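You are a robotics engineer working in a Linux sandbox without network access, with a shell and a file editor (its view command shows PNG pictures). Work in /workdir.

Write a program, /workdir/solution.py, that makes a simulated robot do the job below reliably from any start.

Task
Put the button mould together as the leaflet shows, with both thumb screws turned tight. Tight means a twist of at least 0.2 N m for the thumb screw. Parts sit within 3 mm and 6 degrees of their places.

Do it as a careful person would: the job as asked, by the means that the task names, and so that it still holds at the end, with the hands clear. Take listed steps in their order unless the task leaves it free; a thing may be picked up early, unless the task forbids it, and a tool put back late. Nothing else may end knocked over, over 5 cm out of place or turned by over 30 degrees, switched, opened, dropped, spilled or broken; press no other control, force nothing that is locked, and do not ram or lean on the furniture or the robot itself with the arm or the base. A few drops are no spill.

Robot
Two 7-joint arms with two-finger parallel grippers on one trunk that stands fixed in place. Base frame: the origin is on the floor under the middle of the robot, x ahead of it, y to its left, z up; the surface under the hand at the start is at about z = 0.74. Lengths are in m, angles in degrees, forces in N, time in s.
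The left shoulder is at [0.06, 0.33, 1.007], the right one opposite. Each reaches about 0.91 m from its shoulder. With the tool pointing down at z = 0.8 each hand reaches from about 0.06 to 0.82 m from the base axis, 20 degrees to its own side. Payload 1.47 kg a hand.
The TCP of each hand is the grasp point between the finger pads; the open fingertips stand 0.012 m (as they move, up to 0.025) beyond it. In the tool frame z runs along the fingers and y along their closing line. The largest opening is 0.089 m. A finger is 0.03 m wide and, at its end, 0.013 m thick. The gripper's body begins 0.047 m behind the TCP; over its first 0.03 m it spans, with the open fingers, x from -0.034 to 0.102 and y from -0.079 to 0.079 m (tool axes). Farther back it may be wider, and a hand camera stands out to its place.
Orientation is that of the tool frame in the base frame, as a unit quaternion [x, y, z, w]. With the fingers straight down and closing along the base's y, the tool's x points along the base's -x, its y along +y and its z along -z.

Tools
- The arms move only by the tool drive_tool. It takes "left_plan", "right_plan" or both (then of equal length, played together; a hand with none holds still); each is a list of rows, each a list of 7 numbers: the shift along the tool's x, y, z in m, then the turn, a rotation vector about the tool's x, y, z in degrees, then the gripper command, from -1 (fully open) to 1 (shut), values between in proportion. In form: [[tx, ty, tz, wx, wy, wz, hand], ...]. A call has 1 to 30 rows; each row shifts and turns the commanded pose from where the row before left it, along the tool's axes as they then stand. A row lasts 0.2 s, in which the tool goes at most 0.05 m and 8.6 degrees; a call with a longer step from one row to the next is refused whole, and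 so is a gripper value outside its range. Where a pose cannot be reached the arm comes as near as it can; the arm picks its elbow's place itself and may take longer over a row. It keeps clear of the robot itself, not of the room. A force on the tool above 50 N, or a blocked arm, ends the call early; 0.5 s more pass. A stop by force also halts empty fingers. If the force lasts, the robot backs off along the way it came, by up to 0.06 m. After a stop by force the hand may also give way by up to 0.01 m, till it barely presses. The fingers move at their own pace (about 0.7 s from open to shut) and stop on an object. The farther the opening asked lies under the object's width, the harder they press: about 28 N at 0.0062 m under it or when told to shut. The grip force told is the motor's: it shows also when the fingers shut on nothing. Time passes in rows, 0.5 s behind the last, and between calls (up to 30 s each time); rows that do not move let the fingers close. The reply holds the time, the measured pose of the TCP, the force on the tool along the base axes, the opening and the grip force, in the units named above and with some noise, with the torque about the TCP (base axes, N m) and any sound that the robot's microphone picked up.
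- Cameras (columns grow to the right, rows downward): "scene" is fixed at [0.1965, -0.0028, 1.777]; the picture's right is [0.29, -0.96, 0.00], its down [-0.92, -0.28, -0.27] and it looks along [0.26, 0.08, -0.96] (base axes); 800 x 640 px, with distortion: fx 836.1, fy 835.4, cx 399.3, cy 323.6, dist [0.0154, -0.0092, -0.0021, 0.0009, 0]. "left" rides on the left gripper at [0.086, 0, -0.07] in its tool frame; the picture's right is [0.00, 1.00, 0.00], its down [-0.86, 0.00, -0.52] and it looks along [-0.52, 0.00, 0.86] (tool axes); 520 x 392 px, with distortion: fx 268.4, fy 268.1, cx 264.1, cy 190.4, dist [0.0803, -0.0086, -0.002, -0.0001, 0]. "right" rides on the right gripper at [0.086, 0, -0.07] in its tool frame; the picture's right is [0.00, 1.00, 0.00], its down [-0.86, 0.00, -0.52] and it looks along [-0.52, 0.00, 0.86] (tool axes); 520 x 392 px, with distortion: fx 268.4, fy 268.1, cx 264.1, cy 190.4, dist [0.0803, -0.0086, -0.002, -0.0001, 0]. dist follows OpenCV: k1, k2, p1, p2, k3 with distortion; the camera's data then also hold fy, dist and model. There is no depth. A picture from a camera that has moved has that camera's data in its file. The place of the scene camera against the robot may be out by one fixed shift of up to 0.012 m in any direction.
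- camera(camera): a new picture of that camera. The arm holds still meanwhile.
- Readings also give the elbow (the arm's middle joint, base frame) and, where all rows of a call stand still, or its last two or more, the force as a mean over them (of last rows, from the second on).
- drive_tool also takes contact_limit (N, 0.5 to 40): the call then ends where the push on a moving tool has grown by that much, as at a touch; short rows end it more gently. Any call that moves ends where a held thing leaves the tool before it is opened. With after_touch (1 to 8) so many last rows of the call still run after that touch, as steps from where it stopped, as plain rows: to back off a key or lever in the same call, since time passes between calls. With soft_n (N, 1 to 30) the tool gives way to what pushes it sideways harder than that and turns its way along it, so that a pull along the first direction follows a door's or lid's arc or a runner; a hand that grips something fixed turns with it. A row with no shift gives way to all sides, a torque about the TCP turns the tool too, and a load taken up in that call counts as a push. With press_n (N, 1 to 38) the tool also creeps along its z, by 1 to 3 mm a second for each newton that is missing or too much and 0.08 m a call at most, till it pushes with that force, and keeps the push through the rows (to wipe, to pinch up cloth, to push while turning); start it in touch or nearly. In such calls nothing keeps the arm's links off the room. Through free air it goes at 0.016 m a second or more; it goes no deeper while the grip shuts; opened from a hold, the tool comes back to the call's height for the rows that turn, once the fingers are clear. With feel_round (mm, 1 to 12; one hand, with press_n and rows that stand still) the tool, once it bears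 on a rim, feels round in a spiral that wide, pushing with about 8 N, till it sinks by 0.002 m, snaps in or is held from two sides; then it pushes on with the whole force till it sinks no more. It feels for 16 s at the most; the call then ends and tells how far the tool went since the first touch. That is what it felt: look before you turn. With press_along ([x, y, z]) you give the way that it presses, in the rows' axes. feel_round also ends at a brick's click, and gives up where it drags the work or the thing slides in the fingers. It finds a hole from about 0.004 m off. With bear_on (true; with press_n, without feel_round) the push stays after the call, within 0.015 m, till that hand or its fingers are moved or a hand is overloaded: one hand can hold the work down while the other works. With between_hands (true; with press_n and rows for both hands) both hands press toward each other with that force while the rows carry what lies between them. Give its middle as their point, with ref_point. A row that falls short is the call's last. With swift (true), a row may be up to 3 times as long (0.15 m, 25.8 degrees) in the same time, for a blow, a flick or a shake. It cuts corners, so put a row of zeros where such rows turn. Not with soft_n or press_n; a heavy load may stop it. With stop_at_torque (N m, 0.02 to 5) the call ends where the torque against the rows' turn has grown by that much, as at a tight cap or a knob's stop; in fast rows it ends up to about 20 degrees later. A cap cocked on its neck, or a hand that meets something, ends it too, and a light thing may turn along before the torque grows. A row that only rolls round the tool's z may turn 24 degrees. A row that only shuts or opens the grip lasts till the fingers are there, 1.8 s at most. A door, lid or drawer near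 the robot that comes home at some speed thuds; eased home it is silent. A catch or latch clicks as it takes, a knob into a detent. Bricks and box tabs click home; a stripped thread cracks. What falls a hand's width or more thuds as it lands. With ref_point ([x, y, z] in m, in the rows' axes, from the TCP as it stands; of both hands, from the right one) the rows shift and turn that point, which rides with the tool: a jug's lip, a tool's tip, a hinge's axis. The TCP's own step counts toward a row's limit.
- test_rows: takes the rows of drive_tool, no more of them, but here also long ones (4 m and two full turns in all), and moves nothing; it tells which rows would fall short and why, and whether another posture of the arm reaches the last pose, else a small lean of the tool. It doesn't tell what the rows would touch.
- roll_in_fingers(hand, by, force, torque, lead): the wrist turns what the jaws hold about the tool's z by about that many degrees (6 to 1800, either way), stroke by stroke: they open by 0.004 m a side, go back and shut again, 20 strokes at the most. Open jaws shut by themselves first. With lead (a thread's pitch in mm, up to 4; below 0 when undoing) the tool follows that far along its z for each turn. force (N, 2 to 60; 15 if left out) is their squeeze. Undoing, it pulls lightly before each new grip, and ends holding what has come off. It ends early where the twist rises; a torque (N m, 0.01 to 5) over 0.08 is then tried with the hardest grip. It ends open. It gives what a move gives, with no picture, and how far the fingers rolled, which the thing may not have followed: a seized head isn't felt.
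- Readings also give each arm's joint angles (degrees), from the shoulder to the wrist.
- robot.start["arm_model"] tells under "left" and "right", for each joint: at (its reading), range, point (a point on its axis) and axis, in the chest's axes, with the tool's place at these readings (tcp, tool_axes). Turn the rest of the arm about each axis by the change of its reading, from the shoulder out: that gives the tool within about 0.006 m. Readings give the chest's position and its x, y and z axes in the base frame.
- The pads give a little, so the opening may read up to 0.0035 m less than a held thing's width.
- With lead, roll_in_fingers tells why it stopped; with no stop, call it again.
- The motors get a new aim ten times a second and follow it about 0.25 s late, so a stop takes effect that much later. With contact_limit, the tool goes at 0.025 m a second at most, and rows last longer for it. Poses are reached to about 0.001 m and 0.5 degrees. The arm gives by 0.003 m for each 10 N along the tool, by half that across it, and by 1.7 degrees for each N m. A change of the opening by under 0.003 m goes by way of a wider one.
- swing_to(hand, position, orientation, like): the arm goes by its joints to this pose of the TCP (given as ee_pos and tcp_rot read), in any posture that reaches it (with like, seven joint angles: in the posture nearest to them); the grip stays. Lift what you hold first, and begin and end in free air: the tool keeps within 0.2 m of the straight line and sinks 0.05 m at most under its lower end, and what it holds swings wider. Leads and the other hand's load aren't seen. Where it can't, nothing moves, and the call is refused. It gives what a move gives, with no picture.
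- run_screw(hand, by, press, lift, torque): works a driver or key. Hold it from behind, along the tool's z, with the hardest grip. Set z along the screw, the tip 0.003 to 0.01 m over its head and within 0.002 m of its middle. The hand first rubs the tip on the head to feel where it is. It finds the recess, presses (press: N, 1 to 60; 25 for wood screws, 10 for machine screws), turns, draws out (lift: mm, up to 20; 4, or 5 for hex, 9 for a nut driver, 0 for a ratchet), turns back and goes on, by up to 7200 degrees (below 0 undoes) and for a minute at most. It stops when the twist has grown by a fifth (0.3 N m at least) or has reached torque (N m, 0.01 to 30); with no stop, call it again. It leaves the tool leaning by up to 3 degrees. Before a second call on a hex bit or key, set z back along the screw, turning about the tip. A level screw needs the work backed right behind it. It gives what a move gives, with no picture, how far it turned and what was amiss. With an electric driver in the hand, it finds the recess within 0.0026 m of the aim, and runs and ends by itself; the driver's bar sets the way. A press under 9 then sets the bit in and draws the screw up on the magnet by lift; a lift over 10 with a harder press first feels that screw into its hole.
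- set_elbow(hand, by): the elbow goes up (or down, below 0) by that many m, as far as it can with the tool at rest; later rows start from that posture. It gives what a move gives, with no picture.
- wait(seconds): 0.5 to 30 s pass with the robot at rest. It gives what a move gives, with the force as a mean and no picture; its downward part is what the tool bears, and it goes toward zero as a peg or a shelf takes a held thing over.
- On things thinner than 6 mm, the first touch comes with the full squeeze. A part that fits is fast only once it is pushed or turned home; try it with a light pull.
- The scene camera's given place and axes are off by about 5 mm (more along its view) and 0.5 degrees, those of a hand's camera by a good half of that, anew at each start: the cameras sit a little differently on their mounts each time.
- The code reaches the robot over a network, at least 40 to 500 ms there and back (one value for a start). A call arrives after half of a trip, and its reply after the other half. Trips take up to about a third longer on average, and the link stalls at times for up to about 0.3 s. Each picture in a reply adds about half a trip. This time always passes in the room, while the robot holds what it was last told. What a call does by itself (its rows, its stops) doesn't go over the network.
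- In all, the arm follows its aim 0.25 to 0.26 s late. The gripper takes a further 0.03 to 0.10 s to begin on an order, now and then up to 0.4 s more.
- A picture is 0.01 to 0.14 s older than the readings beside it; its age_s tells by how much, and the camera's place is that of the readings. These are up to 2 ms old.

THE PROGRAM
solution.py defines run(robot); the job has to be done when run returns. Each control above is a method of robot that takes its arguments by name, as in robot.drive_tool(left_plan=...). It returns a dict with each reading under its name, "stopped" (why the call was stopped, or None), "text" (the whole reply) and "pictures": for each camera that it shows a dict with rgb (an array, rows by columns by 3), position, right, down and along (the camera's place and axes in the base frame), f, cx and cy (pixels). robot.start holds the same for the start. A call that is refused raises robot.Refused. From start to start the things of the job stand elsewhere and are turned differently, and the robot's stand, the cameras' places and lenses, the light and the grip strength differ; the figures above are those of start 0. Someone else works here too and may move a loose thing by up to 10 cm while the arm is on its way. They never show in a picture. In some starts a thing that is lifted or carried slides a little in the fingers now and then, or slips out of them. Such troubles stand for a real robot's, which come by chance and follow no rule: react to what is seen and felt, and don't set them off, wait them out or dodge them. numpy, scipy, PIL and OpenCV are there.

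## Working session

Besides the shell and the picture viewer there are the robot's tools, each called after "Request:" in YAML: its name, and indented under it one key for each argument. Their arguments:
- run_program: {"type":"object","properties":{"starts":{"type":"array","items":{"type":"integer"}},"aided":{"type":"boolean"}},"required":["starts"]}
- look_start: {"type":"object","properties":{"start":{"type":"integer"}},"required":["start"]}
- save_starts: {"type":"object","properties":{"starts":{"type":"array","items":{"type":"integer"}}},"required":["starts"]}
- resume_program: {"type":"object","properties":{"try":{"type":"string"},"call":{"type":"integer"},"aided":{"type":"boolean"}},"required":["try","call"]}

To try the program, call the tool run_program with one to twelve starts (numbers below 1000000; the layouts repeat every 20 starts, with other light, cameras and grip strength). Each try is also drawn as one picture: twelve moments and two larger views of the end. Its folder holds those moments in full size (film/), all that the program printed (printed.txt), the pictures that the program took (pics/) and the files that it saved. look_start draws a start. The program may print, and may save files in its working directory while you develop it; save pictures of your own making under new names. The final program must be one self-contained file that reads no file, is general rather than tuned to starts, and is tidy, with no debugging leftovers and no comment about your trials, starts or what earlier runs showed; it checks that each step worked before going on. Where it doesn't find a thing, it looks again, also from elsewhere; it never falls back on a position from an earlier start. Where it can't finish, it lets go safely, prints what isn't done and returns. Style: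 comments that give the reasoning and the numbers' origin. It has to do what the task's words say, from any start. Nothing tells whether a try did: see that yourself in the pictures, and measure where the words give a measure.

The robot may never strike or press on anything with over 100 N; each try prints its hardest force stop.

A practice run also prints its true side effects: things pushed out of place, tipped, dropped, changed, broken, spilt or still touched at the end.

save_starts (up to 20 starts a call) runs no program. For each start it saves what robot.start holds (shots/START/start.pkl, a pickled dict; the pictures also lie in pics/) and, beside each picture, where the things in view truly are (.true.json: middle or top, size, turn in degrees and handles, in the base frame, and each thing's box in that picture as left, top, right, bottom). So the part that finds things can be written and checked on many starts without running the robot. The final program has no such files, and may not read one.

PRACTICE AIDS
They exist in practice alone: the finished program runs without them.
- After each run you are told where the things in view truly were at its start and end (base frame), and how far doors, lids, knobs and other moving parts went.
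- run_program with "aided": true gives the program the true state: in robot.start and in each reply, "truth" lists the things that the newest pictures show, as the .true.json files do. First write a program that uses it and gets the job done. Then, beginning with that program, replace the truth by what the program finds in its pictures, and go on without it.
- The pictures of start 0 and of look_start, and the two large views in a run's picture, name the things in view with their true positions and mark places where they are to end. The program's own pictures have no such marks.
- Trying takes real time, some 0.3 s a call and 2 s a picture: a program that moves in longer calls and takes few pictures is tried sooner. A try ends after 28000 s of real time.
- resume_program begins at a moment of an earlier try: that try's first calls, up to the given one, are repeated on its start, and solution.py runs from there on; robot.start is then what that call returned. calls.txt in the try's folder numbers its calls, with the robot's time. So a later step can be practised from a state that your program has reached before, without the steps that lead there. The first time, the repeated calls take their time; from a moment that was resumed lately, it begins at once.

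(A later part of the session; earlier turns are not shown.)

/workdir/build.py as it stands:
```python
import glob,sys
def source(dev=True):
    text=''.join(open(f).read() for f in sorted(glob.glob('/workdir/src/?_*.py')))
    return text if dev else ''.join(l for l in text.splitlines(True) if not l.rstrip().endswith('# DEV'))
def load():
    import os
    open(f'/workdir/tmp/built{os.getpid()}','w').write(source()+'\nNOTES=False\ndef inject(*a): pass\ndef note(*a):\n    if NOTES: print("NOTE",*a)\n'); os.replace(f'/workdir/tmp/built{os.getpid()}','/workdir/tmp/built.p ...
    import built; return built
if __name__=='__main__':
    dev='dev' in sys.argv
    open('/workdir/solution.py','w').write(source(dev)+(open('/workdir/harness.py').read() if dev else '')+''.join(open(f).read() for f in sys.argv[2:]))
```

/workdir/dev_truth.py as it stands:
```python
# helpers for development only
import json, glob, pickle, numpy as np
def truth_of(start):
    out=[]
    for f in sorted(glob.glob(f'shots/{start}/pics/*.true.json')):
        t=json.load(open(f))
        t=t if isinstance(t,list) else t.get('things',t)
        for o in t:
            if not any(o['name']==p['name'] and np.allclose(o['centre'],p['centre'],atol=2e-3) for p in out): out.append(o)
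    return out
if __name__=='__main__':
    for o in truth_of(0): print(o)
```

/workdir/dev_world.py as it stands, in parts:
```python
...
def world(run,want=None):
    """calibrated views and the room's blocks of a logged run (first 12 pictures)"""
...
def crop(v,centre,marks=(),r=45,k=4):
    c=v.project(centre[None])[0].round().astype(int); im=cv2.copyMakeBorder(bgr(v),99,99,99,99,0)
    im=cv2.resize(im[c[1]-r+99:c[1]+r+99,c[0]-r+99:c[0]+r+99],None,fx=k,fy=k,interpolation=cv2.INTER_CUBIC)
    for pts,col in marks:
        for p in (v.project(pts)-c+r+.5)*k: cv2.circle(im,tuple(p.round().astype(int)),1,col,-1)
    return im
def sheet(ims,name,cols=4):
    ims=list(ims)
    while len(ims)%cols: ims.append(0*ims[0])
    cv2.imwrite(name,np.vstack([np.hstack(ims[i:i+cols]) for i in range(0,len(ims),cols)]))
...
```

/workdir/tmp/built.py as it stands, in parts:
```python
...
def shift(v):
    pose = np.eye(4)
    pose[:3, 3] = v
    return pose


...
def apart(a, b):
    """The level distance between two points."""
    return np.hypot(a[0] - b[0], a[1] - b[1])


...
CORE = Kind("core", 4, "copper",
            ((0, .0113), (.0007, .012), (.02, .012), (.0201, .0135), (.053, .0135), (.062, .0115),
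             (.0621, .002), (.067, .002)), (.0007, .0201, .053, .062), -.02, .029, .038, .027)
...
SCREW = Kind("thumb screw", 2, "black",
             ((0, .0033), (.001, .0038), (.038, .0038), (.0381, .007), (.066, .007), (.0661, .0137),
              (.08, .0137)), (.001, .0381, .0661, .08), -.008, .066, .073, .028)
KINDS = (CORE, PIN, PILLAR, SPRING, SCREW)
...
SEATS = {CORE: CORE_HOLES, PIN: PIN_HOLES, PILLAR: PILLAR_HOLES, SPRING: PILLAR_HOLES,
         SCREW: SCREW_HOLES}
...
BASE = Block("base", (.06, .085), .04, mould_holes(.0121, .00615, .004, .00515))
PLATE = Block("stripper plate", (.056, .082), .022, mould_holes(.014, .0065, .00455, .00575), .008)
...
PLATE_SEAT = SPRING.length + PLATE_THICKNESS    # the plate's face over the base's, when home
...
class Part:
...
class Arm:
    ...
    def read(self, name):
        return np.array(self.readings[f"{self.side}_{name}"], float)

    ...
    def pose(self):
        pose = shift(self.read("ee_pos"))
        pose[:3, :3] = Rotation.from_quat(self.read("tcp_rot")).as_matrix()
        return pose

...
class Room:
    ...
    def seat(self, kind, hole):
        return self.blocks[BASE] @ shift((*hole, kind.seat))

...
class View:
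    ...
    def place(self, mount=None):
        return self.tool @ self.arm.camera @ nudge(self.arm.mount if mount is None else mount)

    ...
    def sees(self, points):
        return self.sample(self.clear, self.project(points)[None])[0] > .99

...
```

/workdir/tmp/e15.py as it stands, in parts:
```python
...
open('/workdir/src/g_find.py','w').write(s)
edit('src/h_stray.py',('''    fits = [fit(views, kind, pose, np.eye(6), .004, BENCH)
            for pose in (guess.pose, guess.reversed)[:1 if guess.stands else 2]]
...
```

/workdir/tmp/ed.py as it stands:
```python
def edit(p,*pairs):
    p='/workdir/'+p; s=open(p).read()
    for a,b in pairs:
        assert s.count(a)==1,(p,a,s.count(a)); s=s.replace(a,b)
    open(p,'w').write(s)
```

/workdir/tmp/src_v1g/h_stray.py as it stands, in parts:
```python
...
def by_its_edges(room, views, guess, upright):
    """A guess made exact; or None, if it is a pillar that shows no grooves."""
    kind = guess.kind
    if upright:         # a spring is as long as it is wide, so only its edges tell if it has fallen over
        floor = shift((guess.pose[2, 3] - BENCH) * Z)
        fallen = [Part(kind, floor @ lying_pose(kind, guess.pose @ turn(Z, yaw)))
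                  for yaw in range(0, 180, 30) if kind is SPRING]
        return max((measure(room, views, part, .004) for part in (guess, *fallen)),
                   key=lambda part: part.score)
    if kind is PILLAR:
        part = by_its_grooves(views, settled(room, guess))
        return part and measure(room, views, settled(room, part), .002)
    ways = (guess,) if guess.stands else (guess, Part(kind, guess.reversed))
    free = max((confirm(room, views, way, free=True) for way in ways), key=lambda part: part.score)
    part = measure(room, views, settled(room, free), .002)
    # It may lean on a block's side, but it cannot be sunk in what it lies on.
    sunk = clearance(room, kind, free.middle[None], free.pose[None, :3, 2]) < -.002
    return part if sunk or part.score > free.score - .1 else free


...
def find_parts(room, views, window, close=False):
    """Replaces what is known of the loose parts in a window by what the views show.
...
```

Request:
run_program:
  starts: [220,222,223,224,225]
  aided: true

```text
start 220: the program ran to its end; ended at 958 s after 324 calls; force stops 0; side effects: none; picture: runs/029_start220/film.png
truly, at the start (base frame, m): guide pillar middle [0.437, 0.333, 0.778], turned 88.0 degrees; copper core middle [0.345, 0.411, 0.773], turned 32.0 degrees; die spring middle [0.567, 0.367, 0.751], turned -17.0 degrees; guide pillar middle [0.436, 0.286, 0.778], turned 88.0 degrees; copper core middle [0.476, 0.418, 0.773], turned 136.0 degrees; die spring middle [0.341, 0.059, 0.751], turned -76.0 degrees; guide pillar middle [0.434, 0.239, 0.778], turned 88.0 degrees; copper core middle [0.565, 0.304, 0.773], turned 81.0 degrees; die spring middle [0.573, 0.195, 0.751], turned -153.0 degrees; guide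 pillar middle [0.433, 0.192, 0.778], turned 88.0 degrees; copper core middle [0.54, 0.133, 0.773], turned 44.0 degrees; die spring middle [0.328, 0.281, 0.751], turned 146.0 degrees; brass locating pin middle [0.569, 0.005, 0.771], turned 85.0 degrees; stripper plate middle [0.432, -0.311, 0.777], turned -118.0 degrees; thumb screw middle [0.353, 0.189, 0.75], turned -53.0 degrees; thumb screw middle [0.605, -0.181, 0.75], turned 10.0 degrees
truly, at the end (base frame, m): guide pillar middle [0.437, 0.333, 0.778], turned 88.0 degrees; copper core middle [0.416, 0.021, 0.793], turned -43.0 degrees; die spring middle [0.567, 0.367, 0.751], turned -17.0 degrees; guide pillar middle [0.436, 0.286, 0.778], turned 88.0 degrees; copper core middle [0.464, -0.041, 0.793], turned 77.0 degrees; die spring middle [0.341, 0.059, 0.751], turned -76.0 degrees; guide pillar middle [0.434, 0.239, 0.778], turned 88.0 degrees; copper core middle [0.464, 0.022, 0.793], turned 51.0 degrees; die spring middle [0.573, 0.195, 0.751], turned -153.0 degrees; guide pillar middle [0.433, 0.192, 0.778], turned 88.0 degrees; copper core middle [0.513, 0.023, 0.762], turned -28.0 degrees; die spring middle [0.328, 0.281, 0.751], turned 146.0 degrees; brass locating pin middle [0.569, 0.005, 0.771], turned 85.0 degrees; stripper plate middle [0.432, -0.311, 0.777], turned -118.0 degrees; thumb screw middle [0.353, 0.189, 0.75], turned -53.0 degrees; thumb screw middle [0.605, -0.181, 0.75], turned 10.0 degrees
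drops {('core', 1): 0.31, ('spring', 2): 0.62, ('pin', 1): 0.49}
While fitting core 1: test drop of the core.
While fitting core 4: no core is within reach.
While fitting core 4: the core had to be brought into the open.
While fitting core 4: the core had to be brought into the open.
While fitting core 4: the core had to be brought into the open.
While fitting core 4: the core had to be brought into the open.
While fitting core 4: the core had to be brought into the open.
While fitting core 4: the core had to be brought into the open.
Not done: fitting core 4, fitting locating pin 1, fitting pillar 1, fitting pillar 2, fitting pillar 3, fitting pillar 4, fitting spring 1, fitting spring 2, fitting spring 3, fitting spring 4, fitting the stripper plate, fitting thumb screw 1, fitting thumb screw 2, tightening screw 1, tightening screw 2, trying screw 1 again, the final check.
calls 324 sim 958.0 real 2270 cpu 1132

start 222: the program ran to its end; ended at 1872 s after 770 calls; force stops 0; side effects: none; picture: runs/029_start222/film.png
truly, at the start (base frame, m): guide pillar middle [0.395, 0.368, 0.778], turned 96.0 degrees; copper core middle [0.559, 0.356, 0.773], turned -17.0 degrees; die spring middle [0.504, 0.471, 0.751], turned 83.0 degrees; guide pillar middle [0.4, 0.321, 0.778], turned 96.0 degrees; copper core middle [0.617, 0.056, 0.773], turned -153.0 degrees; die spring middle [0.622, 0.343, 0.751], turned 64.0 degrees; guide pillar middle [0.405, 0.274, 0.778], turned 96.0 degrees; copper core middle [0.312, 0.258, 0.773], turned -18.0 degrees; die spring middle [0.35, 0.484, 0.751], turned 173.0 degrees; guide pillar middle [0.41, 0.228, 0.778], turned 96.0 degrees; copper core middle [0.353, 0.427, 0.773], turned 130.0 degrees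; die spring middle [0.616, -0.013, 0.751], turned -85.0 degrees; brass locating pin middle [0.515, 0.068, 0.771], turned 93.0 degrees; stripper plate middle [0.408, -0.229, 0.777], turned -97.0 degrees; thumb screw middle [0.567, 0.252, 0.75], turned -115.0 degrees; thumb screw middle [0.277, 0.081, 0.75], turned -150.0 degrees
truly, at the end (base frame, m): guide pillar middle [0.35, -0.026, 0.798], turned 15.0 degrees; copper core middle [0.366, 0.072, 0.793], turned -86.0 degrees; die spring middle [0.43, -0.026, 0.791], turned 82.0 degrees; guide pillar middle [0.35, 0.106, 0.798], turned 46.0 degrees; copper core middle [0.414, 0.072, 0.793], turned -168.0 degrees; die spring middle [0.35, -0.027, 0.791], turned 32.0 degrees; guide pillar middle [0.43, -0.026, 0.798], turned 79.0 degrees; copper core middle [0.414, 0.009, 0.793], turned -47.0 degrees; die spring middle [0.349, 0.106, 0.791], turned -5.0 degrees; guide pillar middle [0.43, 0.106, 0.798], turned 76.0 degrees; copper core middle [0.366, 0.009, 0.793], turned 25.0 degrees; brass locating pin middle [0.346, 0.04, 0.791], turned 75.0 degrees; stripper plate middle [0.39, 0.04, 0.824], turned -90.0 degrees; thumb screw middle [0.39, 0.106, 0.812], turned 96.0 degrees; thumb screw middle [0.39, -0.026, 0.812], turned -33.0 degrees; tip cushion middle [0.35, -0.535, 0.747], turned 90.0 degrees
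drops {('spring', 2): 0.84, ('core', 3): 0.45, ('spring', 4): 0.19}
While fitting core 3: test drop of the core.
While fitting spring 2: the spring is not seen where it was.
While fitting spring 2: test drop of the spring.
While fitting spring 2: the spring stopped 56 mm short of its seat.
While fitting spring 2: test drop of the spring.
While fitting spring 4: no spring is within reach.
While fitting spring 4: the spring had to be brought into the open.
The mould is assembled and both screws are tight.
calls 770 sim 1872.0 real 2561 cpu 617

start 223: the program ran to its end; ended at 3250 s after 1339 calls; force stops 0; side effects: none; picture: runs/029_start223/film.png
truly, at the start (base frame, m): guide pillar middle [0.346, 0.294, 0.778], turned 99.0 degrees; copper core middle [0.523, 0.363, 0.773], turned 64.0 degrees; die spring middle [0.479, 0.301, 0.751], turned -170.0 degrees; guide pillar middle [0.353, 0.247, 0.778], turned 99.0 degrees; copper core middle [0.59, 0.048, 0.773], turned -56.0 degrees; die spring middle [0.625, 0.339, 0.751], turned 50.0 degrees; guide pillar middle [0.36, 0.201, 0.778], turned 99.0 degrees; copper core middle [0.292, -0.107, 0.773], turned -179.0 degrees; die spring middle [0.538, 0.096, 0.751], turned 112.0 degrees; guide pillar middle [0.367, 0.154, 0.778], turned 99.0 degrees; copper core middle [0.598, -0.041, 0.773], turned 155.0 degrees; brass locating pin middle [0.535, -0.103, 0.771], turned 86.0 degrees; stripper plate middle [0.357, -0.316, 0.777], turned -89.0 degrees; thumb screw middle [0.581, 0.143, 0.75], turned -180.0 degrees; thumb screw middle [0.514, 0.179, 0.75], turned -33.0 degrees; parts block middle [0.535, -0.103, 0.76], turned -94.0 degrees
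truly, at the end (base frame, m): guide pillar middle [0.35, -0.076, 0.798], turned -73.0 degrees; copper core middle [0.366, -0.041, 0.793], turned -27.0 degrees; die spring middle [0.43, -0.076, 0.791], turned 160.0 degrees; guide pillar middle [0.35, 0.056, 0.798], turned 57.0 degrees; copper core middle [0.366, 0.021, 0.793], turned -101.0 degrees; die spring middle [0.35, -0.076, 0.791], turned -77.0 degrees; guide pillar middle [0.43, -0.076, 0.798], turned 77.0 degrees; copper core middle [0.414, 0.021, 0.793], turned -179.0 degrees; die spring middle [0.43, 0.056, 0.791], turned 53.0 degrees; guide pillar middle [0.43, 0.056, 0.798], turned 45.0 degrees; copper core middle [0.414, -0.041, 0.793], turned 167.0 degrees; die spring middle [0.35, 0.056, 0.791], turned 123.0 degrees; brass locating pin middle [0.346, -0.01, 0.791], turned 104.0 degrees; stripper plate middle [0.39, -0.01, 0.825], turned -89.0 degrees; thumb screw middle [0.39, 0.056, 0.819], turned -46.0 degrees; thumb screw middle [0.372, 0.181, 0.798], turned 43.0 degrees
drops {('core', 2): 0.89, ('pillar', 4): 0.3, ('screw', 1): 0.99}
While fitting core 2: test drop of the core.
While fitting core 3: a swing of the left arm was stopped: stopped (left hand): the held thing left the tool; the commanded pose is now the measured one.
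While fitting pillar 4: test drop of the pillar.
While fitting pillar 4: the pillar is not seen where it was.
While fitting spring 4: a swing of the left arm was stopped: stopped (left hand): the held thing left the tool; the commanded pose is now the measured one.
While fitting thumb screw 1: test drop of the screw.
While fitting thumb screw 2: no thumb screw was found.
While fitting thumb screw 2: no thumb screw was found.
While fitting thumb screw 2: no thumb screw was found.
While fitting thumb screw 2: no thumb screw was found.
While fitting thumb screw 2: no thumb screw was found.
While fitting thumb screw 2: no thumb screw was found.
While fitting thumb screw 2: no thumb screw was found.
Not done: fitting thumb screw 2, tightening screw 1, tightening screw 2, trying screw 1 again, the final check.
calls 1339 sim 3249.6 real 4067 cpu 1402

start 224: the program ran to its end; ended at 1853 s after 674 calls; force stops 0; side effects: none; picture: runs/029_start224/film.png
truly, at the start (base frame, m): guide pillar middle [0.533, 0.292, 0.778], turned 84.0 degrees; copper core middle [0.686, 0.225, 0.773], turned 46.0 degrees; die spring middle [0.695, 0.084, 0.751], turned -24.0 degrees; guide pillar middle [0.528, 0.245, 0.778], turned 84.0 degrees; copper core middle [0.676, 0.166, 0.773], turned -171.0 degrees; die spring middle [0.559, 0.356, 0.751], turned -33.0 degrees; guide pillar middle [0.524, 0.198, 0.778], turned 84.0 degrees; copper core middle [0.664, 0.287, 0.773], turned -37.0 degrees; die spring middle [0.607, 0.374, 0.751], turned -163.0 degrees; guide pillar middle [0.519, 0.152, 0.778], turned 84.0 degrees; copper core middle [0.763, 0.0, 0.773], turned -103.0 degrees; die spring middle [0.455, 0.386, 0.751], turned 61.0 degrees;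 brass locating pin middle [0.678, -0.13, 0.771], turned 93.0 degrees; stripper plate middle [0.557, -0.315, 0.777], turned -66.0 degrees; thumb screw middle [0.442, 0.189, 0.75], turned -32.0 degrees; thumb screw middle [0.494, -0.157, 0.75], turned -63.0 degrees
truly, at the end (base frame, m): guide pillar middle [0.5, -0.076, 0.798], turned 45.0 degrees; copper core middle [0.516, 0.021, 0.793], turned 16.0 degrees; die spring middle [0.579, 0.056, 0.791], turned -18.0 degrees; guide pillar middle [0.5, 0.056, 0.798], turned 60.0 degrees; copper core middle [0.564, 0.021, 0.793], turned -124.0 degrees; guide pillar middle [0.58, -0.076, 0.798], turned 77.0 degrees; copper core middle [0.516, -0.041, 0.793], turned -107.0 degrees; guide pillar middle [0.58, 0.056, 0.798], turned 15.0 degrees; copper core middle [0.564, -0.041, 0.793], turned -102.0 degrees; die spring middle [0.499, 0.056, 0.791], turned 46.0 degrees; brass locating pin middle [0.496, -0.01, 0.791], turned 137.0 degrees; stripper plate middle [0.539, -0.01, 0.824], turned -90.0 degrees; thumb screw middle [0.54, 0.056, 0.812], turned 136.0 degrees; thumb screw middle [0.54, -0.076, 0.812], turned -34.0 degrees; tip cushion middle [0.5, -0.585, 0.747], turned 90.0 degrees; plate rest middle [0.558, -0.316, 0.747], turned -66.0 degrees
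drops {('pin', 1): 0.89, ('core', 1): 0.97, ('core', 3): 0.39}
While fitting core 1: test drop of the core.
While fitting core 2: test drop of the core.
While fitting locating pin 1: test drop of the pin.
While fitting spring 1: stopped in row 5 (left hand): the held thing left the tool; the commanded pose is now the measured one.
The mould is assembled and both screws are tight.
calls 674 sim 1852.6 real 2252 cpu 505

start 225: the program ran to its end; ended at 1454 s after 662 calls; force stops 0; side effects: none; picture: runs/029_start225/film.png
truly, at the start (base frame, m): guide pillar middle [0.322, 0.38, 0.778], turned 90.0 degrees; copper core middle [0.306, 0.173, 0.773], turned -124.0 degrees; die spring middle [0.462, 0.217, 0.751], turned 164.0 degrees; guide pillar middle [0.322, 0.333, 0.778], turned 90.0 degrees; copper core middle [0.46, 0.313, 0.773], turned 99.0 degrees; die spring middle [0.368, 0.17, 0.751], turned -140.0 degrees; guide pillar middle [0.322, 0.286, 0.778], turned 90.0 degrees; copper core middle [0.262, 0.264, 0.773], turned 122.0 degrees; die spring middle [0.472, 0.158, 0.751], turned 109.0 degrees; guide pillar middle [0.322, 0.239, 0.778], turned 90.0 degrees; copper core middle [0.522, 0.345, 0.773], turned -162.0 degrees; die spring middle [0.246, 0.16, 0.751], turned 54.0 degrees; brass locating pin middle [0.473, 0.021, 0.771], turned 85.0 degrees; stripper plate middle [0.471, -0.169, 0.777], turned -101.0 degrees; thumb screw middle [0.521, 0.181, 0.75], turned 161.0 degrees; thumb screw middle [0.539, 0.021, 0.75], turned 10.0 degrees
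truly, at the end (base frame, m): guide pillar middle [0.3, 0.106, 0.798], turned 76.0 degrees; copper core middle [0.364, 0.071, 0.793], turned -138.0 degrees; die spring middle [0.3, -0.025, 0.791], turned 118.0 degrees; guide pillar middle [0.299, -0.026, 0.798], turned -159.0 degrees; copper core middle [0.316, 0.071, 0.793], turned 54.0 degrees; die spring middle [0.38, 0.106, 0.791], turned -144.0 degrees; guide pillar middle [0.379, -0.026, 0.798], turned 59.0 degrees; copper core middle [0.364, 0.009, 0.794], turned 107.0 degrees; die spring middle [0.379, -0.026, 0.791], turned 124.0 degrees; guide pillar middle [0.38, 0.106, 0.798], turned 59.0 degrees; copper core middle [0.316, 0.009, 0.793], turned 107.0 degrees; brass locating pin middle [0.296, 0.04, 0.791], turned 120.0 degrees; stripper plate middle [0.339, 0.04, 0.825], turned -91.0 degrees; thumb screw middle [0.34, 0.106, 0.819], turned -178.0 degrees; thumb screw middle [0.417, 0.041, 0.75], turned -40.0 degrees; empty jug shell middle [0.474, -0.552, 0.84], turned -70.0 degrees
drops {('pillar', 3): 0.18, ('spring', 1): 0.24, ('screw', 2): 0.61}
While fitting pillar 3: test drop of the pillar.
While fitting pillar 4: the pillar is not seen where it was.
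While fitting spring 1: test drop of the spring.
While fitting thumb screw 2: test drop of the screw.
While fitting thumb screw 2: no thumb screw is within reach.
While fitting thumb screw 2: no thumb screw is within reach.
While fitting thumb screw 2: no thumb screw is within reach.
While fitting thumb screw 2: no thumb screw is within reach.
While fitting thumb screw 2: no thumb screw is within reach.
While fitting thumb screw 2: no thumb screw is within reach.
Not done: fitting thumb screw 2, tightening screw 1, tightening screw 2, trying screw 1 again, the final check.
calls 662 sim 1454.2 real 3120 cpu 1551
```

```bash
cd /workdir && cp tmp/solution_v2.py solution.py
```

```text
(no output)
```

```bash
cd /workdir && cat > tmp/t90.py <<'EOF'
import sys; sys.path.insert(0,'/workdir')
from dev_world import *
import built as B
ims=[]
for s,c in ((220,(.513,.023,.762)),(223,(.372,.181,.798)),(225,(.417,.041,.75))):
    run=f'029_start{s}'; T=open(f'runs/{run}/trace.txt').read(); last=int(re.findall(r'#(\d+) camera',T)[-1]); c=np.array(c)
    room,V=world(run,lambda n,arm:n>last-110 and apart(arm.pose[:3,3],c)<.2)
    V=[v for v in V[12:] if v.sees(c[None])[0]]; V.sort(key=lambda v:np.linalg.norm(v.place()[:3,3]-c)); print(s,[(v.n,np.round(v.tool[:3,3]*1000).tolist()) for v in V[:4]])
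    row=[crop(v,c,r=80,k=2) for v in V[:4]]; ims+=row+[row[0]*0]*(4-len(row)); del room,V
sheet(ims,'tmp/m.png',4)
EOF
(ulimit -v 3500000; OMP_NUM_THREADS=1 timeout 300 python3 tmp/t90.py); grep -E "NOTE (push|TROUBLE)" runs/029_start220/trace.txt | cut -c1-160
```

```text
220 [(220, [529.0, 5.0, 900.0]), (250, [528.0, 6.0, 900.0]), (280, [528.0, 5.0, 900.0]), (311, [528.0, 6.0, 900.0])]
223 [(1229, [385.0, 228.0, 900.0]), (1313, [384.0, 228.0, 900.0]), (1315, [383.0, 227.0, 900.0]), (1231, [385.0, 228.0, 900.0])]
225 [(613, [417.0, 41.0, 900.0]), (636, [417.0, 40.0, 900.0]), (611, [417.0, 40.0, 900.0]), (590, [416.0, 41.0, 900.0])]
NOTE TROUBLE test drop of the core
NOTE TROUBLE no core is within reach
NOTE push core [515.23  57.3  761.81] [  6.16 -34.96   0.  ] 0 [ 0.01 -0.03  0.  ]
NOTE TROUBLE the core had to be brought into the open
NOTE push core [513.52  23.2  761.41] [ 14.78 -17.62   0.  ] 20 [ 0.01 -0.02  0.  ]
NOTE TROUBLE the core had to be brought into the open
NOTE push core [513.68  22.86 761.55] [ 14.78 -17.62   0.  ] 20 [ 0.01 -0.02  0.  ]
NOTE TROUBLE the core had to be brought into the open
NOTE push core [513.69  22.99 761.63] [ 14.78 -17.62   0.  ] 20 [ 0.01 -0.02  0.  ]
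NOTE TROUBLE the core had to be brought into the open
NOTE push core [513.36  23.24 761.26] [ 14.78 -17.62   0.  ] 20 [ 0.01 -0.02  0.  ]
NOTE TROUBLE the core had to be brought into the open
NOTE push core [513.29  23.28 761.08] [ 14.78 -17.62   0.  ] 20 [ 0.01 -0.02  0.  ]
NOTE TROUBLE the core had to be brought into the open
```

View /workdir/tmp/m.png

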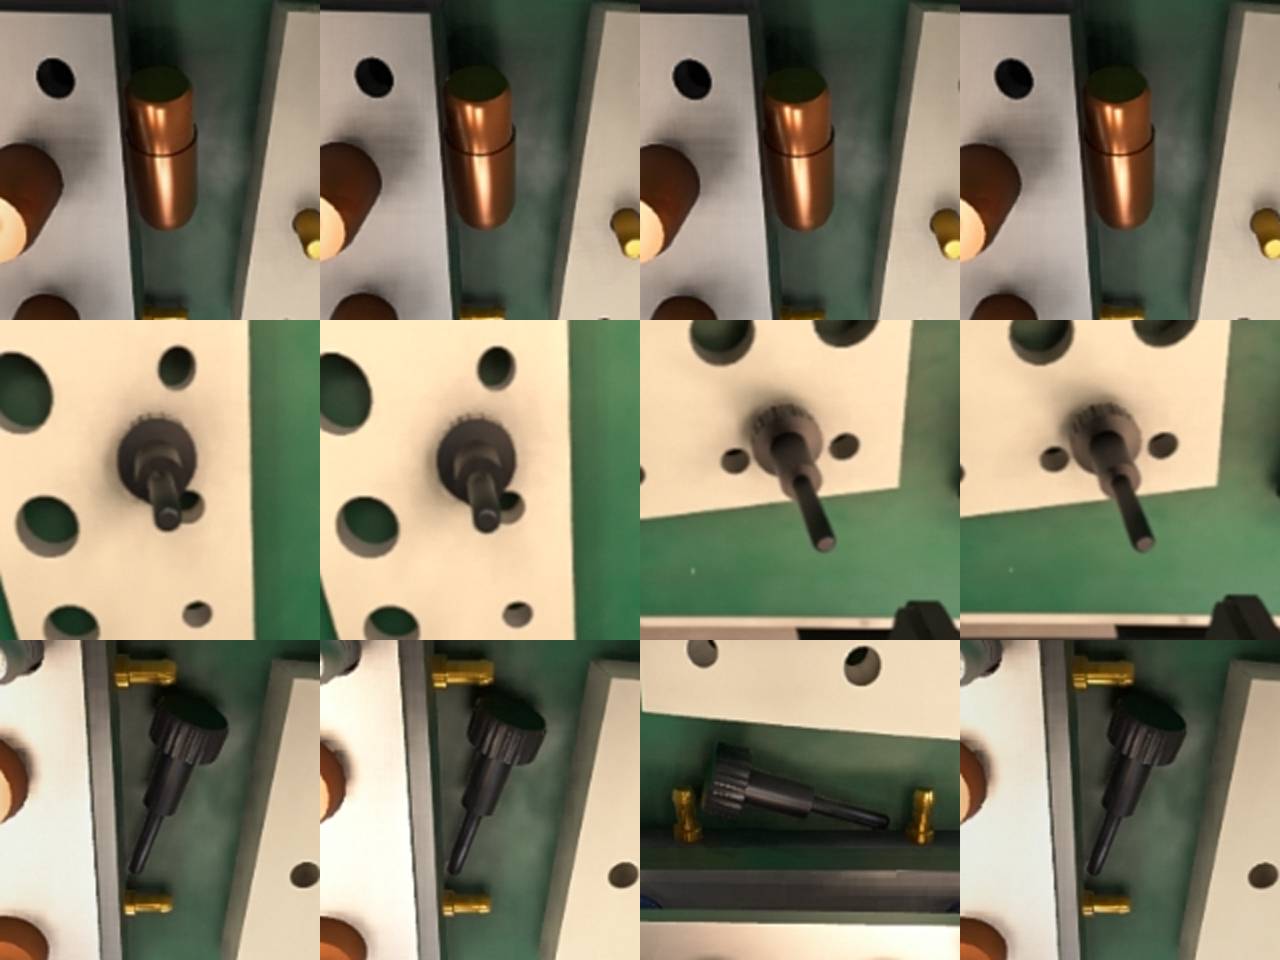

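```bash
cd /workdir && grep -A9 "NOTE push" runs/029_start220/trace.txt | sed -n 1,22p | cut -c1-230; echo; tail -60 runs/029_start223/trace.txt | grep -E "stray|  ->" | tail -24 | cut -c1-120; cat tmp/t82.py; cat tmp/t67.py | head -30
```

```text
NOTE push core [515.23  57.3  761.81] [  6.16 -34.96   0.  ] 0 [ 0.01 -0.03  0.  ]
  #161 drive_tool left t=402.1 [515.7  57.6 899.8] F [0.6, -1.1, -0.2] o 0.0 {} |  
  #162 swing_to left t=404.7 [516.5 109.4 899.1] F [-0.2, 0.4, 0.3] o 0.0 {} |  
  #163 drive_tool left t=406.0 [517.7 109.  817.2] F [-0.2, -0.1, 1.1] o 0.0 {} |  
  #164 drive_tool left t=408.7 [516.8 109.7 766.8] F [0.2, -0.5, -0.2] o 0.0 {'contact_limit': 4} |  
  #165 drive_tool left t=411.3 [523.4  81.4 768.9] F [0.7, 3.4, 1.6] o 0.0 {'contact_limit': 10} | stopped in row 4 (left hand): the force on the tool changed by as much as was asked; the commanded pose now lies on the row's line,
  #166 drive_tool left t=412.6 [521.9  83.6 787.2] F [-0.2, 0.8, -0.2] o 0.0 {} |  
NOTE TROUBLE the core had to be brought into the open
  #167 drive_tool left t=413.7 [521.8  83.6 787.4] F [-1.0, 0.2, 0.7] o 0.0077 {} |  
  #168 drive_tool left t=416.1 [522.2  83.7 906.2] F [-0.1, 0.5, -0.6] o 0.0077 {} |  
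--
NOTE push core [513.52  23.2  761.41] [ 14.78 -17.62   0.  ] 20 [ 0.01 -0.02  0.  ]
  #191 drive_tool left t=508.8 [522.3  22.5 899.5] F [0.7, -0.1, 0.4] o 0.0001 {} |  
  #192 swing_to left t=512.5 [414.8 141.1 897.6] F [0.7, -0.2, -0.1] o 0.0001 {} |  
  #193 drive_tool left t=513.9 [413.7 140.7 821.8] F [0.4, -0.3, -0.1] o 0.0001 {} |  
  #194 drive_tool left t=516.6 [416.  141.2 770.8] F [0.3, -0.3, -0.8] o 0.0001 {'contact_limit': 4} |  
  #195 drive_tool left t=518.2 [429.8 122.3 771.8] F [0.5, 0.4, -0.1] o 0.0001 {'contact_limit': 10} |  
  #196 drive_tool left t=519.5 [427.2 124.8 789.4] F [-0.1, -0.2, 0.1] o 0.0001 {} |  
NOTE TROUBLE the core had to be brought into the open
  #197 drive_tool left t=520.6 [427.4 124.7 789.5] F [-0.2, 0.2, 0.3] o 0.008 {} |  
  #198 drive_tool left t=522.9 [428.  124.6 907. ] F [-0.6, 0.7, 0.6] o 0.008 {} |  
--

NOTE stray thumb screw tilted_poses 0.78 [459.0, -20.0, 814.0] 27
NOTE   -> (0.28, 154)
NOTE stray thumb screw tilted_poses 0.77 [453.0, -6.0, 803.0] 88
NOTE   -> (0.44, 90)
NOTE stray thumb screw tilted_poses 0.61 [447.0, 25.0, 792.0] 86
NOTE   -> (0.26, 81)
NOTE stray thumb screw tilted_poses 0.57 [451.0, 24.0, 800.0] 61
NOTE   -> (0.31, 118)
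NOTE stray thumb screw tilted_poses 0.57 [448.0, 5.0, 793.0] 77
NOTE   -> (0.36, 101)
NOTE stray thumb screw tilted_poses 0.57 [451.0, 21.0, 798.0] 69
NOTE   -> (0.21, 67)
NOTE stray thumb screw tilted_poses 0.55 [451.0, -20.0, 797.0] 68
NOTE   -> (0.28, 109)
NOTE stray thumb screw tilted_poses 0.63 [351.0, -88.0, 825.0] 52
NOTE   -> (0.25, 127)
NOTE stray thumb screw tilted_poses 0.62 [411.0, 61.0, 852.0] 25
NOTE   -> (0.18, 27)
NOTE stray thumb screw tilted_poses 0.6 [447.0, 48.0, 785.0] 90
NOTE   -> (0.42, 86)
NOTE stray thumb screw tilted_poses 0.58 [448.0, 32.0, 789.0] 81
NOTE   -> (0.45, 100)
NOTE stray thumb screw tilted_poses 0.57 [401.0, 93.0, 841.0] 59
NOTE   -> (0.38, 120)
"""The end scenes of run 027, for the planner."""
import sys; sys.path.insert(0,'/workdir'); sys.path.insert(0,'/workdir/tmp')
from t60 import *
def axis(yaw,tilt): y,t=np.radians([yaw,tilt]); return np.array([np.cos(y)*np.sin(t),np.sin(y)*np.sin(t),np.cos(t)])
C={'220a':(CORE,(.388,.431,.7535),23,90,3),'220b':(CORE,(.388,.431,.7535),-157,90,3),'222':(SPRING,(.453,.497,.7504),-22,90,3),'223':(SCREW,(.375,.14,.766),85,76,1),
   '224':(PIN,(.522,-.012,.811),0,0,0),'225':(SCREW,(.431,-.035,.7497),-85,81,1)}
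def scene27(key):
    run='027_start'+key[:3]; s=int(key[:3])%20; kind,at,yaw,tilt,n=C[key]
    job=J(fake.Fake(B,s)); job.s=s; job.explore(); room=job.room
    d=pickle.load(open(f'tmp/world_{run}.pkl','rb')); room.front,room.wall,room.neighbour,room.leaflet=d['lim']
    for k in KINDS:
        room.loose=[p for p in room.loose if p.kind is not k]
        room.fitted+=[Part(k,shift(.007*Z*(k is SCREW))@room.seat(k,h)) for h in SEATS[k][::-1][:n if k is kind else 9]]
        if k is kind: break
    if kind is SCREW: room.blocks[PLATE]=room.blocks[BASE]@shift(PLATE_SEAT*Z); room.plate_is_on=True
    a=axis(yaw,tilt); part=Part(kind,along(at-kind.length/2*a,a)); room.loose.append(part); room.missing=lambda k:0
    return job,kind,SEATS[kind][0],part,key
if __name__=='__main__':
    ims=[]
    for key in sys.argv[1:]:
        sc=scene27(key); ims.append(draw(sc[0],sc[3])); print('close views',len(B.Survey.close_views(sc[0],sc[3].middle)),end=' '); sc[0].let_go(); attempt(*sc)
    cv2.imwrite(f'tmp/m{sys.argv[1]}.png',np.hstack(ims))
import sys; sys.path.insert(0,'/workdir')
from dev_world import *
import built as B, types
def cases():
    for f in sorted(glob.glob('tmp/close_*.pkl')):
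        seen={}
        for c in pickle.load(open(f,'rb')):
            key=tuple(np.round(np.array(c['screws'][0]['centre'])[:2]/.01)); seen[key]=seen.get(key,0)+1
            if seen[key]<=3: yield c
def part_of(o):
    kind=NAMES[o['name']]; c=np.array(o['centre']); y=np.radians(o['yaw']-90); t=np.radians(o['tilt'])
    axis=np.array([np.cos(y)*np.sin(t),np.sin(y)*np.sin(t),np.cos(t)])
    return Part(kind,along(c-kind.length/2*axis,axis))
def setup(c):
    views=[]
    for d in c['views']:
        v=B.View.__new__(B.View); v.arm=types.SimpleNamespace(camera=d['camera'],mount=d['mount']); v.tool=d['tool']; v.lens=d['lens']; v.rgb=d['rgb'].astype(np.float32); v.clear=d['clear']; v.cues=v.colour_cues(); v.n=d['n']; views.append(v)
    room=Room([]); room.front,room.wall,room.neighbour,room.leaflet=c['lim']; room.blocks={b:c['blocks'][b.name] for b in (BASE,PLATE,RACK,STAND) if b.name in c['blocks']}
    room.fitted=[part_of(o) for o in c['truth'] if o['name'] in NAMES and not any(o is p for p in c['screws']) and not 20<o['tilt']<160]
    for o in c['truth']:
        if 'stripper' in o['name'] and apart(o['centre'],room.blocks[BASE][:3,3])<.01: room.blocks[PLATE]=room.blocks[BASE]@shift(PLATE_SEAT*Z)
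    return room,views
def evaluate(k,n):
    for i,c in enumerate(cases()):
        if i%n!=k: continue
        room,views=setup(c); spot=c['spot'][:2]; B.KINDS=tuple({NAMES[o['name']] for o in c['screws']})
        find_parts(room,views,(spot-.06,spot+.06),close=True)
        res=[]
        for o in c['screws']:
            t=part_of(o); p=min(room.loose,key=lambda p:np.linalg.norm(p.middle-t.middle),default=None)
```

```bash
cd /workdir && cat tmp/t60.py dev_log.py | cut -c1-220; cat > tmp/t91.py <<'EOF'
import pickle,sys,numpy as np
out={}
for s,name in ((220,'copper core'),(225,'thumb screw'),(223,'thumb screw')):
    L=pickle.load(open(f'/workdir/runs/029_start{s}/log.pkl','rb')); last=None
    for e in L:
        for o in e['reply'].get('truth') or []:
            if o['name']==name and (o['tilt']>20):
                key=(np.round(np.array(o['centre'])/.004).tolist(),round(o['tilt']/10))
                if key!=last and e['n']>(40 if s==220 else 450): print(s,e['n'],o['centre'],o['yaw'],o['tilt'])
                last=key
    del L
EOF
(ulimit -v 3500000; python3 tmp/t91.py | awk '{k=$1" "$3" "$4; if(!(k in s)){s[k]=1; print}}' | head -30)
```

```text
"""The end scenes of failed drop tests, for the planner."""
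import sys; sys.path.insert(0,'/workdir'); sys.path.insert(0,'/workdir/tmp')
from t57 import *
CASES={'024_start213':(SCREW,(.44,-.126),76,1),'024_start215':(SCREW,(.631,-.083),158,1),'024_start217':(PIN,(.457,.012),-166,0)}
def scene(run):
    s=int(run[-3:])%20; kind,at,yaw,n=CASES[run]
    job=J(fake.Fake(B,s)); job.s=s; job.explore(); room=job.room
    if not os.path.exists(f'tmp/world_{run}.pkl'): world(run,lambda n,a:False)
    d=pickle.load(open(f'tmp/world_{run}.pkl','rb')); room.front,room.wall,room.neighbour,room.leaflet=d['lim']
    for k in KINDS:
        room.loose=[p for p in room.loose if p.kind is not k]
        if k is kind: break
        room.fitted+=[Part(k,room.seat(k,h)) for h in SEATS[k]]
    if kind is SCREW:
        room.blocks[PLATE]=room.blocks[BASE]@shift(PLATE_SEAT*Z); room.plate_is_on=True; room.fitted.append(Part(SCREW,shift(.007*Z)@room.seat(SCREW,SCREW_HOLES[1])))
    part=Part(kind,lying_pose(kind,shift((*at,0))@turn(Z,yaw-90))); room.loose.append(part); room.missing=lambda k:0
    return job,kind,SEATS[kind][0],part,run
def draw(job,part):
    room=job.room; im=np.full((400,400,3),255,np.uint8); c=part.middle
    g=np.stack(np.meshgrid(np.arange(400),np.arange(400),indexing='ij'),-1); P3=np.dstack([c[0]-(g[...,0]-200)/1500,c[1]-(g[...,1]-200)/1500,np.full((400,400),BENCH)])
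    im[room.gap_to_walls(P3)<0]=200
    for pts,col in ((room.cloud(part),(0,0,0)),(carry(part.pose,skin(part.kind)),(0,0,255))):
        for p in pts: cv2.circle(im,(int(200-(p[1]-c[1])*1500),int(200-(p[0]-c[0])*1500)),1,col,-1)
    return im
if __name__=='__main__':
  ims=[]
  for run in CASES:
    job,kind,hole,part,text=scene(run); room=job.room; cloud=room.cloud(part); print(run)
    for grip in kind.grips():
        rows=[]
        for pen,hold in lying_holds(grip,CROSSWISE):
            low=part.pose@hold; g=room.hand_gap(low[None],hand_boxes(grip.width,min(WIDEST,grip.width+.008)),cloud)[0]
            if g>.0005: rows.append((round(180-lean_of(low)),round(g*1000,1),[int(bool(best_reach(room,a,grip,part.pose[None],hold,cloud,a.joints,(.011,.007,.004),.1))) for a in job.arms]))
        print('  ',grip.pinch,round(grip.width,3),rows)
    ims.append(draw(job,part))
  films=[cv2.imread(sorted(glob.glob(f'runs/{r}/film/*'))[-1]) for r in CASES]
  cv2.imwrite('tmp/m.png',np.hstack(ims))
import pickle, sys, types, re, numpy as np
sys.path.insert(0,'/workdir')
import build; S=build.load()
def logviews(run,want=None):
    """arms (mount zero) and a View for each picture of a logged run"""
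    L=pickle.load(open(f'/workdir/runs/{run}/log.pkl','rb'))
    if L[0]['name']=='start': r=L[0]['reply']; L=L[1:]
    else: r=pickle.load(open(f'/workdir/shots/{run.split("start")[1]}/start.pkl','rb'))
    rob=types.SimpleNamespace(start=r); rd=dict(r)
    arms={h:S.Arm(rob,rd,h) for h in('left','right')}; out=[]
    for e in L:
        r=e['reply']
        if e['name']=='camera':
            h=e['args']['camera']
            if h=='scene' or (want and len(out)>=12 and not want(e['n'],arms[h])): continue
            v=S.View(arms[h],r['pictures'][h],arms['right' if h=='left' else 'left']); v.n=e['n']; v.truth=r.get('truth'); v.opening=arms[h].opening; v.rd=dict(rd); out.append(v)
        else: rd.update({k:v for k,v in r.items() if k.startswith(('left_','right_'))})
    return arms,out
def bgr(v): return np.ascontiguousarray(v.rgb[...,::-1].astype(np.uint8))
def show(v):
    c=v.cues; im=np.zeros(v.rgb.shape)
    for k,col in dict(mat=(0,90,0),pale=(150,150,150),copper=(0,110,255),blue=(255,60,0),black=(200,0,200)).items(): im+=c[k][...,None]*col
    im[v.clear==0]=im[v.clear==0]*.3+30
    return np.clip(im,0,255).astype(np.uint8)
220 49 [0.519, 0.079, 0.775] 35.0 23
220 50 [0.515, 0.057, 0.762] 16.0 70
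220 165 [0.516, 0.037, 0.775] 18.0 50
220 166 [0.513, 0.023, 0.762] -28.0 113
225 451 [0.52, 0.182, 0.75] 161.0 81
225 451 [0.537, 0.02, 0.75] 10.0 81
225 496 [0.521, 0.181, 0.75] 160.0 81
225 498 [0.52, 0.181, 0.76] 160.0 81
225 499 [0.519, 0.181, 0.88] 160.0 81
225 501 [0.435, 0.131, 0.952] 166.0 54
225 518 [0.538, 0.021, 0.759] 11.0 81
225 519 [0.538, 0.022, 0.881] 11.0 81
225 520 [0.451, 0.015, 0.876] -34.0 60
225 521 [0.426, 0.034, 0.762] -22.0 60
225 522 [0.417, 0.041, 0.75] -40.0 81
223 451 [0.581, 0.143, 0.75] -180.0 81
223 451 [0.514, 0.179, 0.75] -33.0 81
223 626 [0.513, 0.18, 0.75] -33.0 81
223 628 [0.514, 0.18, 0.76] -33.0 81
223 629 [0.582, 0.143, 0.75] -180.0 81
223 629 [0.515, 0.181, 0.879] -33.0 81
223 630 [0.464, 0.14, 0.952] -37.0 53
223 633 [0.372, 0.181, 0.798] 43.0 180
223 755 [0.582, 0.142, 0.76] -180.0 81
```

```bash
cd /workdir && cat > tmp/e18.py <<'EOF'
import sys; sys.path.insert(0,'/workdir/tmp')
from ed import edit
edit('src/h_stray.py',
("""    ways = (guess,) if guess.stands else (guess, Part(kind, guess.reversed))
""","""    # Only a screw can stand on its head.
    ways = (guess,) if guess.stands and kind is not SCREW else (guess, Part(kind, guess.reversed))
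"""))
EOF
python3 tmp/e18.py; cat > tmp/t92.py <<'EOF'
import sys; sys.path.insert(0,'/workdir')
from dev_world import *
import built as B
B.NOTES=len(sys.argv)>1
out={}
for key,s,c,kind,lo,hi in (('220a',220,(.515,.057,.762),CORE,130,160),('220b',220,(.513,.023,.762),CORE,290,325),('223',223,(.372,.181,.798),SCREW,1305,1316),('225',225,(.417,.041,.75),SCREW,625,645)):
    if len(sys.argv)>1 and key not in sys.argv: continue
    run=f'029_start{s}'; c=np.array(c)
    room,V=world(run,lambda n,arm:lo<n<hi and apart(arm.pose[:3,3],c)<.06 and arm.pose[2,3]<.92)
    V=V[12:][-3:]; print(key,[v.n for v in V])
    for k in KINDS:
        room.fitted+=[Part(k,shift(.007*Z*(k is SCREW))@room.seat(k,h)) for h in SEATS[k][::-1][:k.count-(k is kind)]]
        if k is kind: break
    if kind is SCREW: room.blocks[PLATE]=room.blocks[BASE]@shift(PLATE_SEAT*Z)
    B.KINDS=(kind,); spot=V[0].tool[:2,3]
    find_parts(room,V,(spot-.06,spot+.06),close=True); B.KINDS=KINDS
    for p in room.loose: print('  ',p.middle*1000,p.pose[:3,2],round(p.score,2)); out[key]=p.pose
    del room,V
if len(sys.argv)==1: pickle.dump(out,open('tmp/poses29.pkl','wb'))
EOF
(ulimit -v 3500000; OMP_NUM_THREADS=1 timeout 500 python3 tmp/t92.py); cat tmp/t57.py | cut -c1-200 | head -30
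```

```text
220a [156, 158]
   [514.42  57.33 760.1 ] [-0.09 -0.94  0.34] 1.74
220b [307, 309, 311]
   [513.33  23.25 761.18] [-0.01 -0.92 -0.4 ] 1.74
223 [1313, 1315]
   [372.42 181.11 798.02] [ 0.  0. -1.] 1.51
225 [632, 634, 636]
   [416.71  40.58 749.68] [0.32 0.94 0.15] 0.82
"""Planning stress: a pin, pillar or core lies fallen near where it stood."""
import sys; sys.path.insert(0,'/workdir'); sys.path.insert(0,'/workdir/tmp')
from t56 import *
def fallen(seed):
    r=np.random.default_rng(seed); s=int(r.integers(20)); kind=[PIN,PILLAR,PILLAR,CORE][r.integers(4)]
    job=J(fake.Fake(B,s)); job.s=s; job.explore(); room=job.room
    for k in KINDS:
        if k is kind: break
        room.fitted+=[Part(k,room.seat(k,h)) for h in SEATS[k]]
        room.loose=[p for p in room.loose if p.kind is not k]
    own=[p for p in room.loose if p.kind is kind]; part=own[r.integers(len(own))]; n=kind.count-1
    for p,h in zip([p for p in own if p is not part],SEATS[kind][::-1]): room.loose.remove(p); room.fitted.append(Part(kind,room.seat(kind,h)))
    cloud=room.cloud(part); tree=cKDTree(cloud[:,:2])
    for _ in range(900):
        a=r.uniform(0,2*np.pi); mid=part.middle+r.uniform(.02,.12)*np.array([np.cos(a),np.sin(a),0])
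        pose=lying_pose(kind,shift(mid)@turn(Z,r.uniform(0,360)))
        pts=carry(pose,skin(kind)); gap=tree.query(pts[:,:2])[0].min(); wall=room.gap_to_walls(pts).min()
        if min(gap,wall)>.003 and pts[:,0].min()>room.front and room.floor_at(mid)==BENCH: break
    else: return None
    part.pose=pose; room.missing=lambda k:0
    return job,kind,SEATS[kind][::-1][n],part,f'{seed} L{s} {kind.name} at {part.middle[:2].round(3)} gap {1000*gap:.0f} wall {1000*wall:.0f}:'
if __name__=='__main__':
  for seed in range(int(sys.argv[1]),int(sys.argv[2])) if len(sys.argv)==3 else map(int,sys.argv[1:]):
    got=fallen(seed)
    if got: attempt(*got)
```

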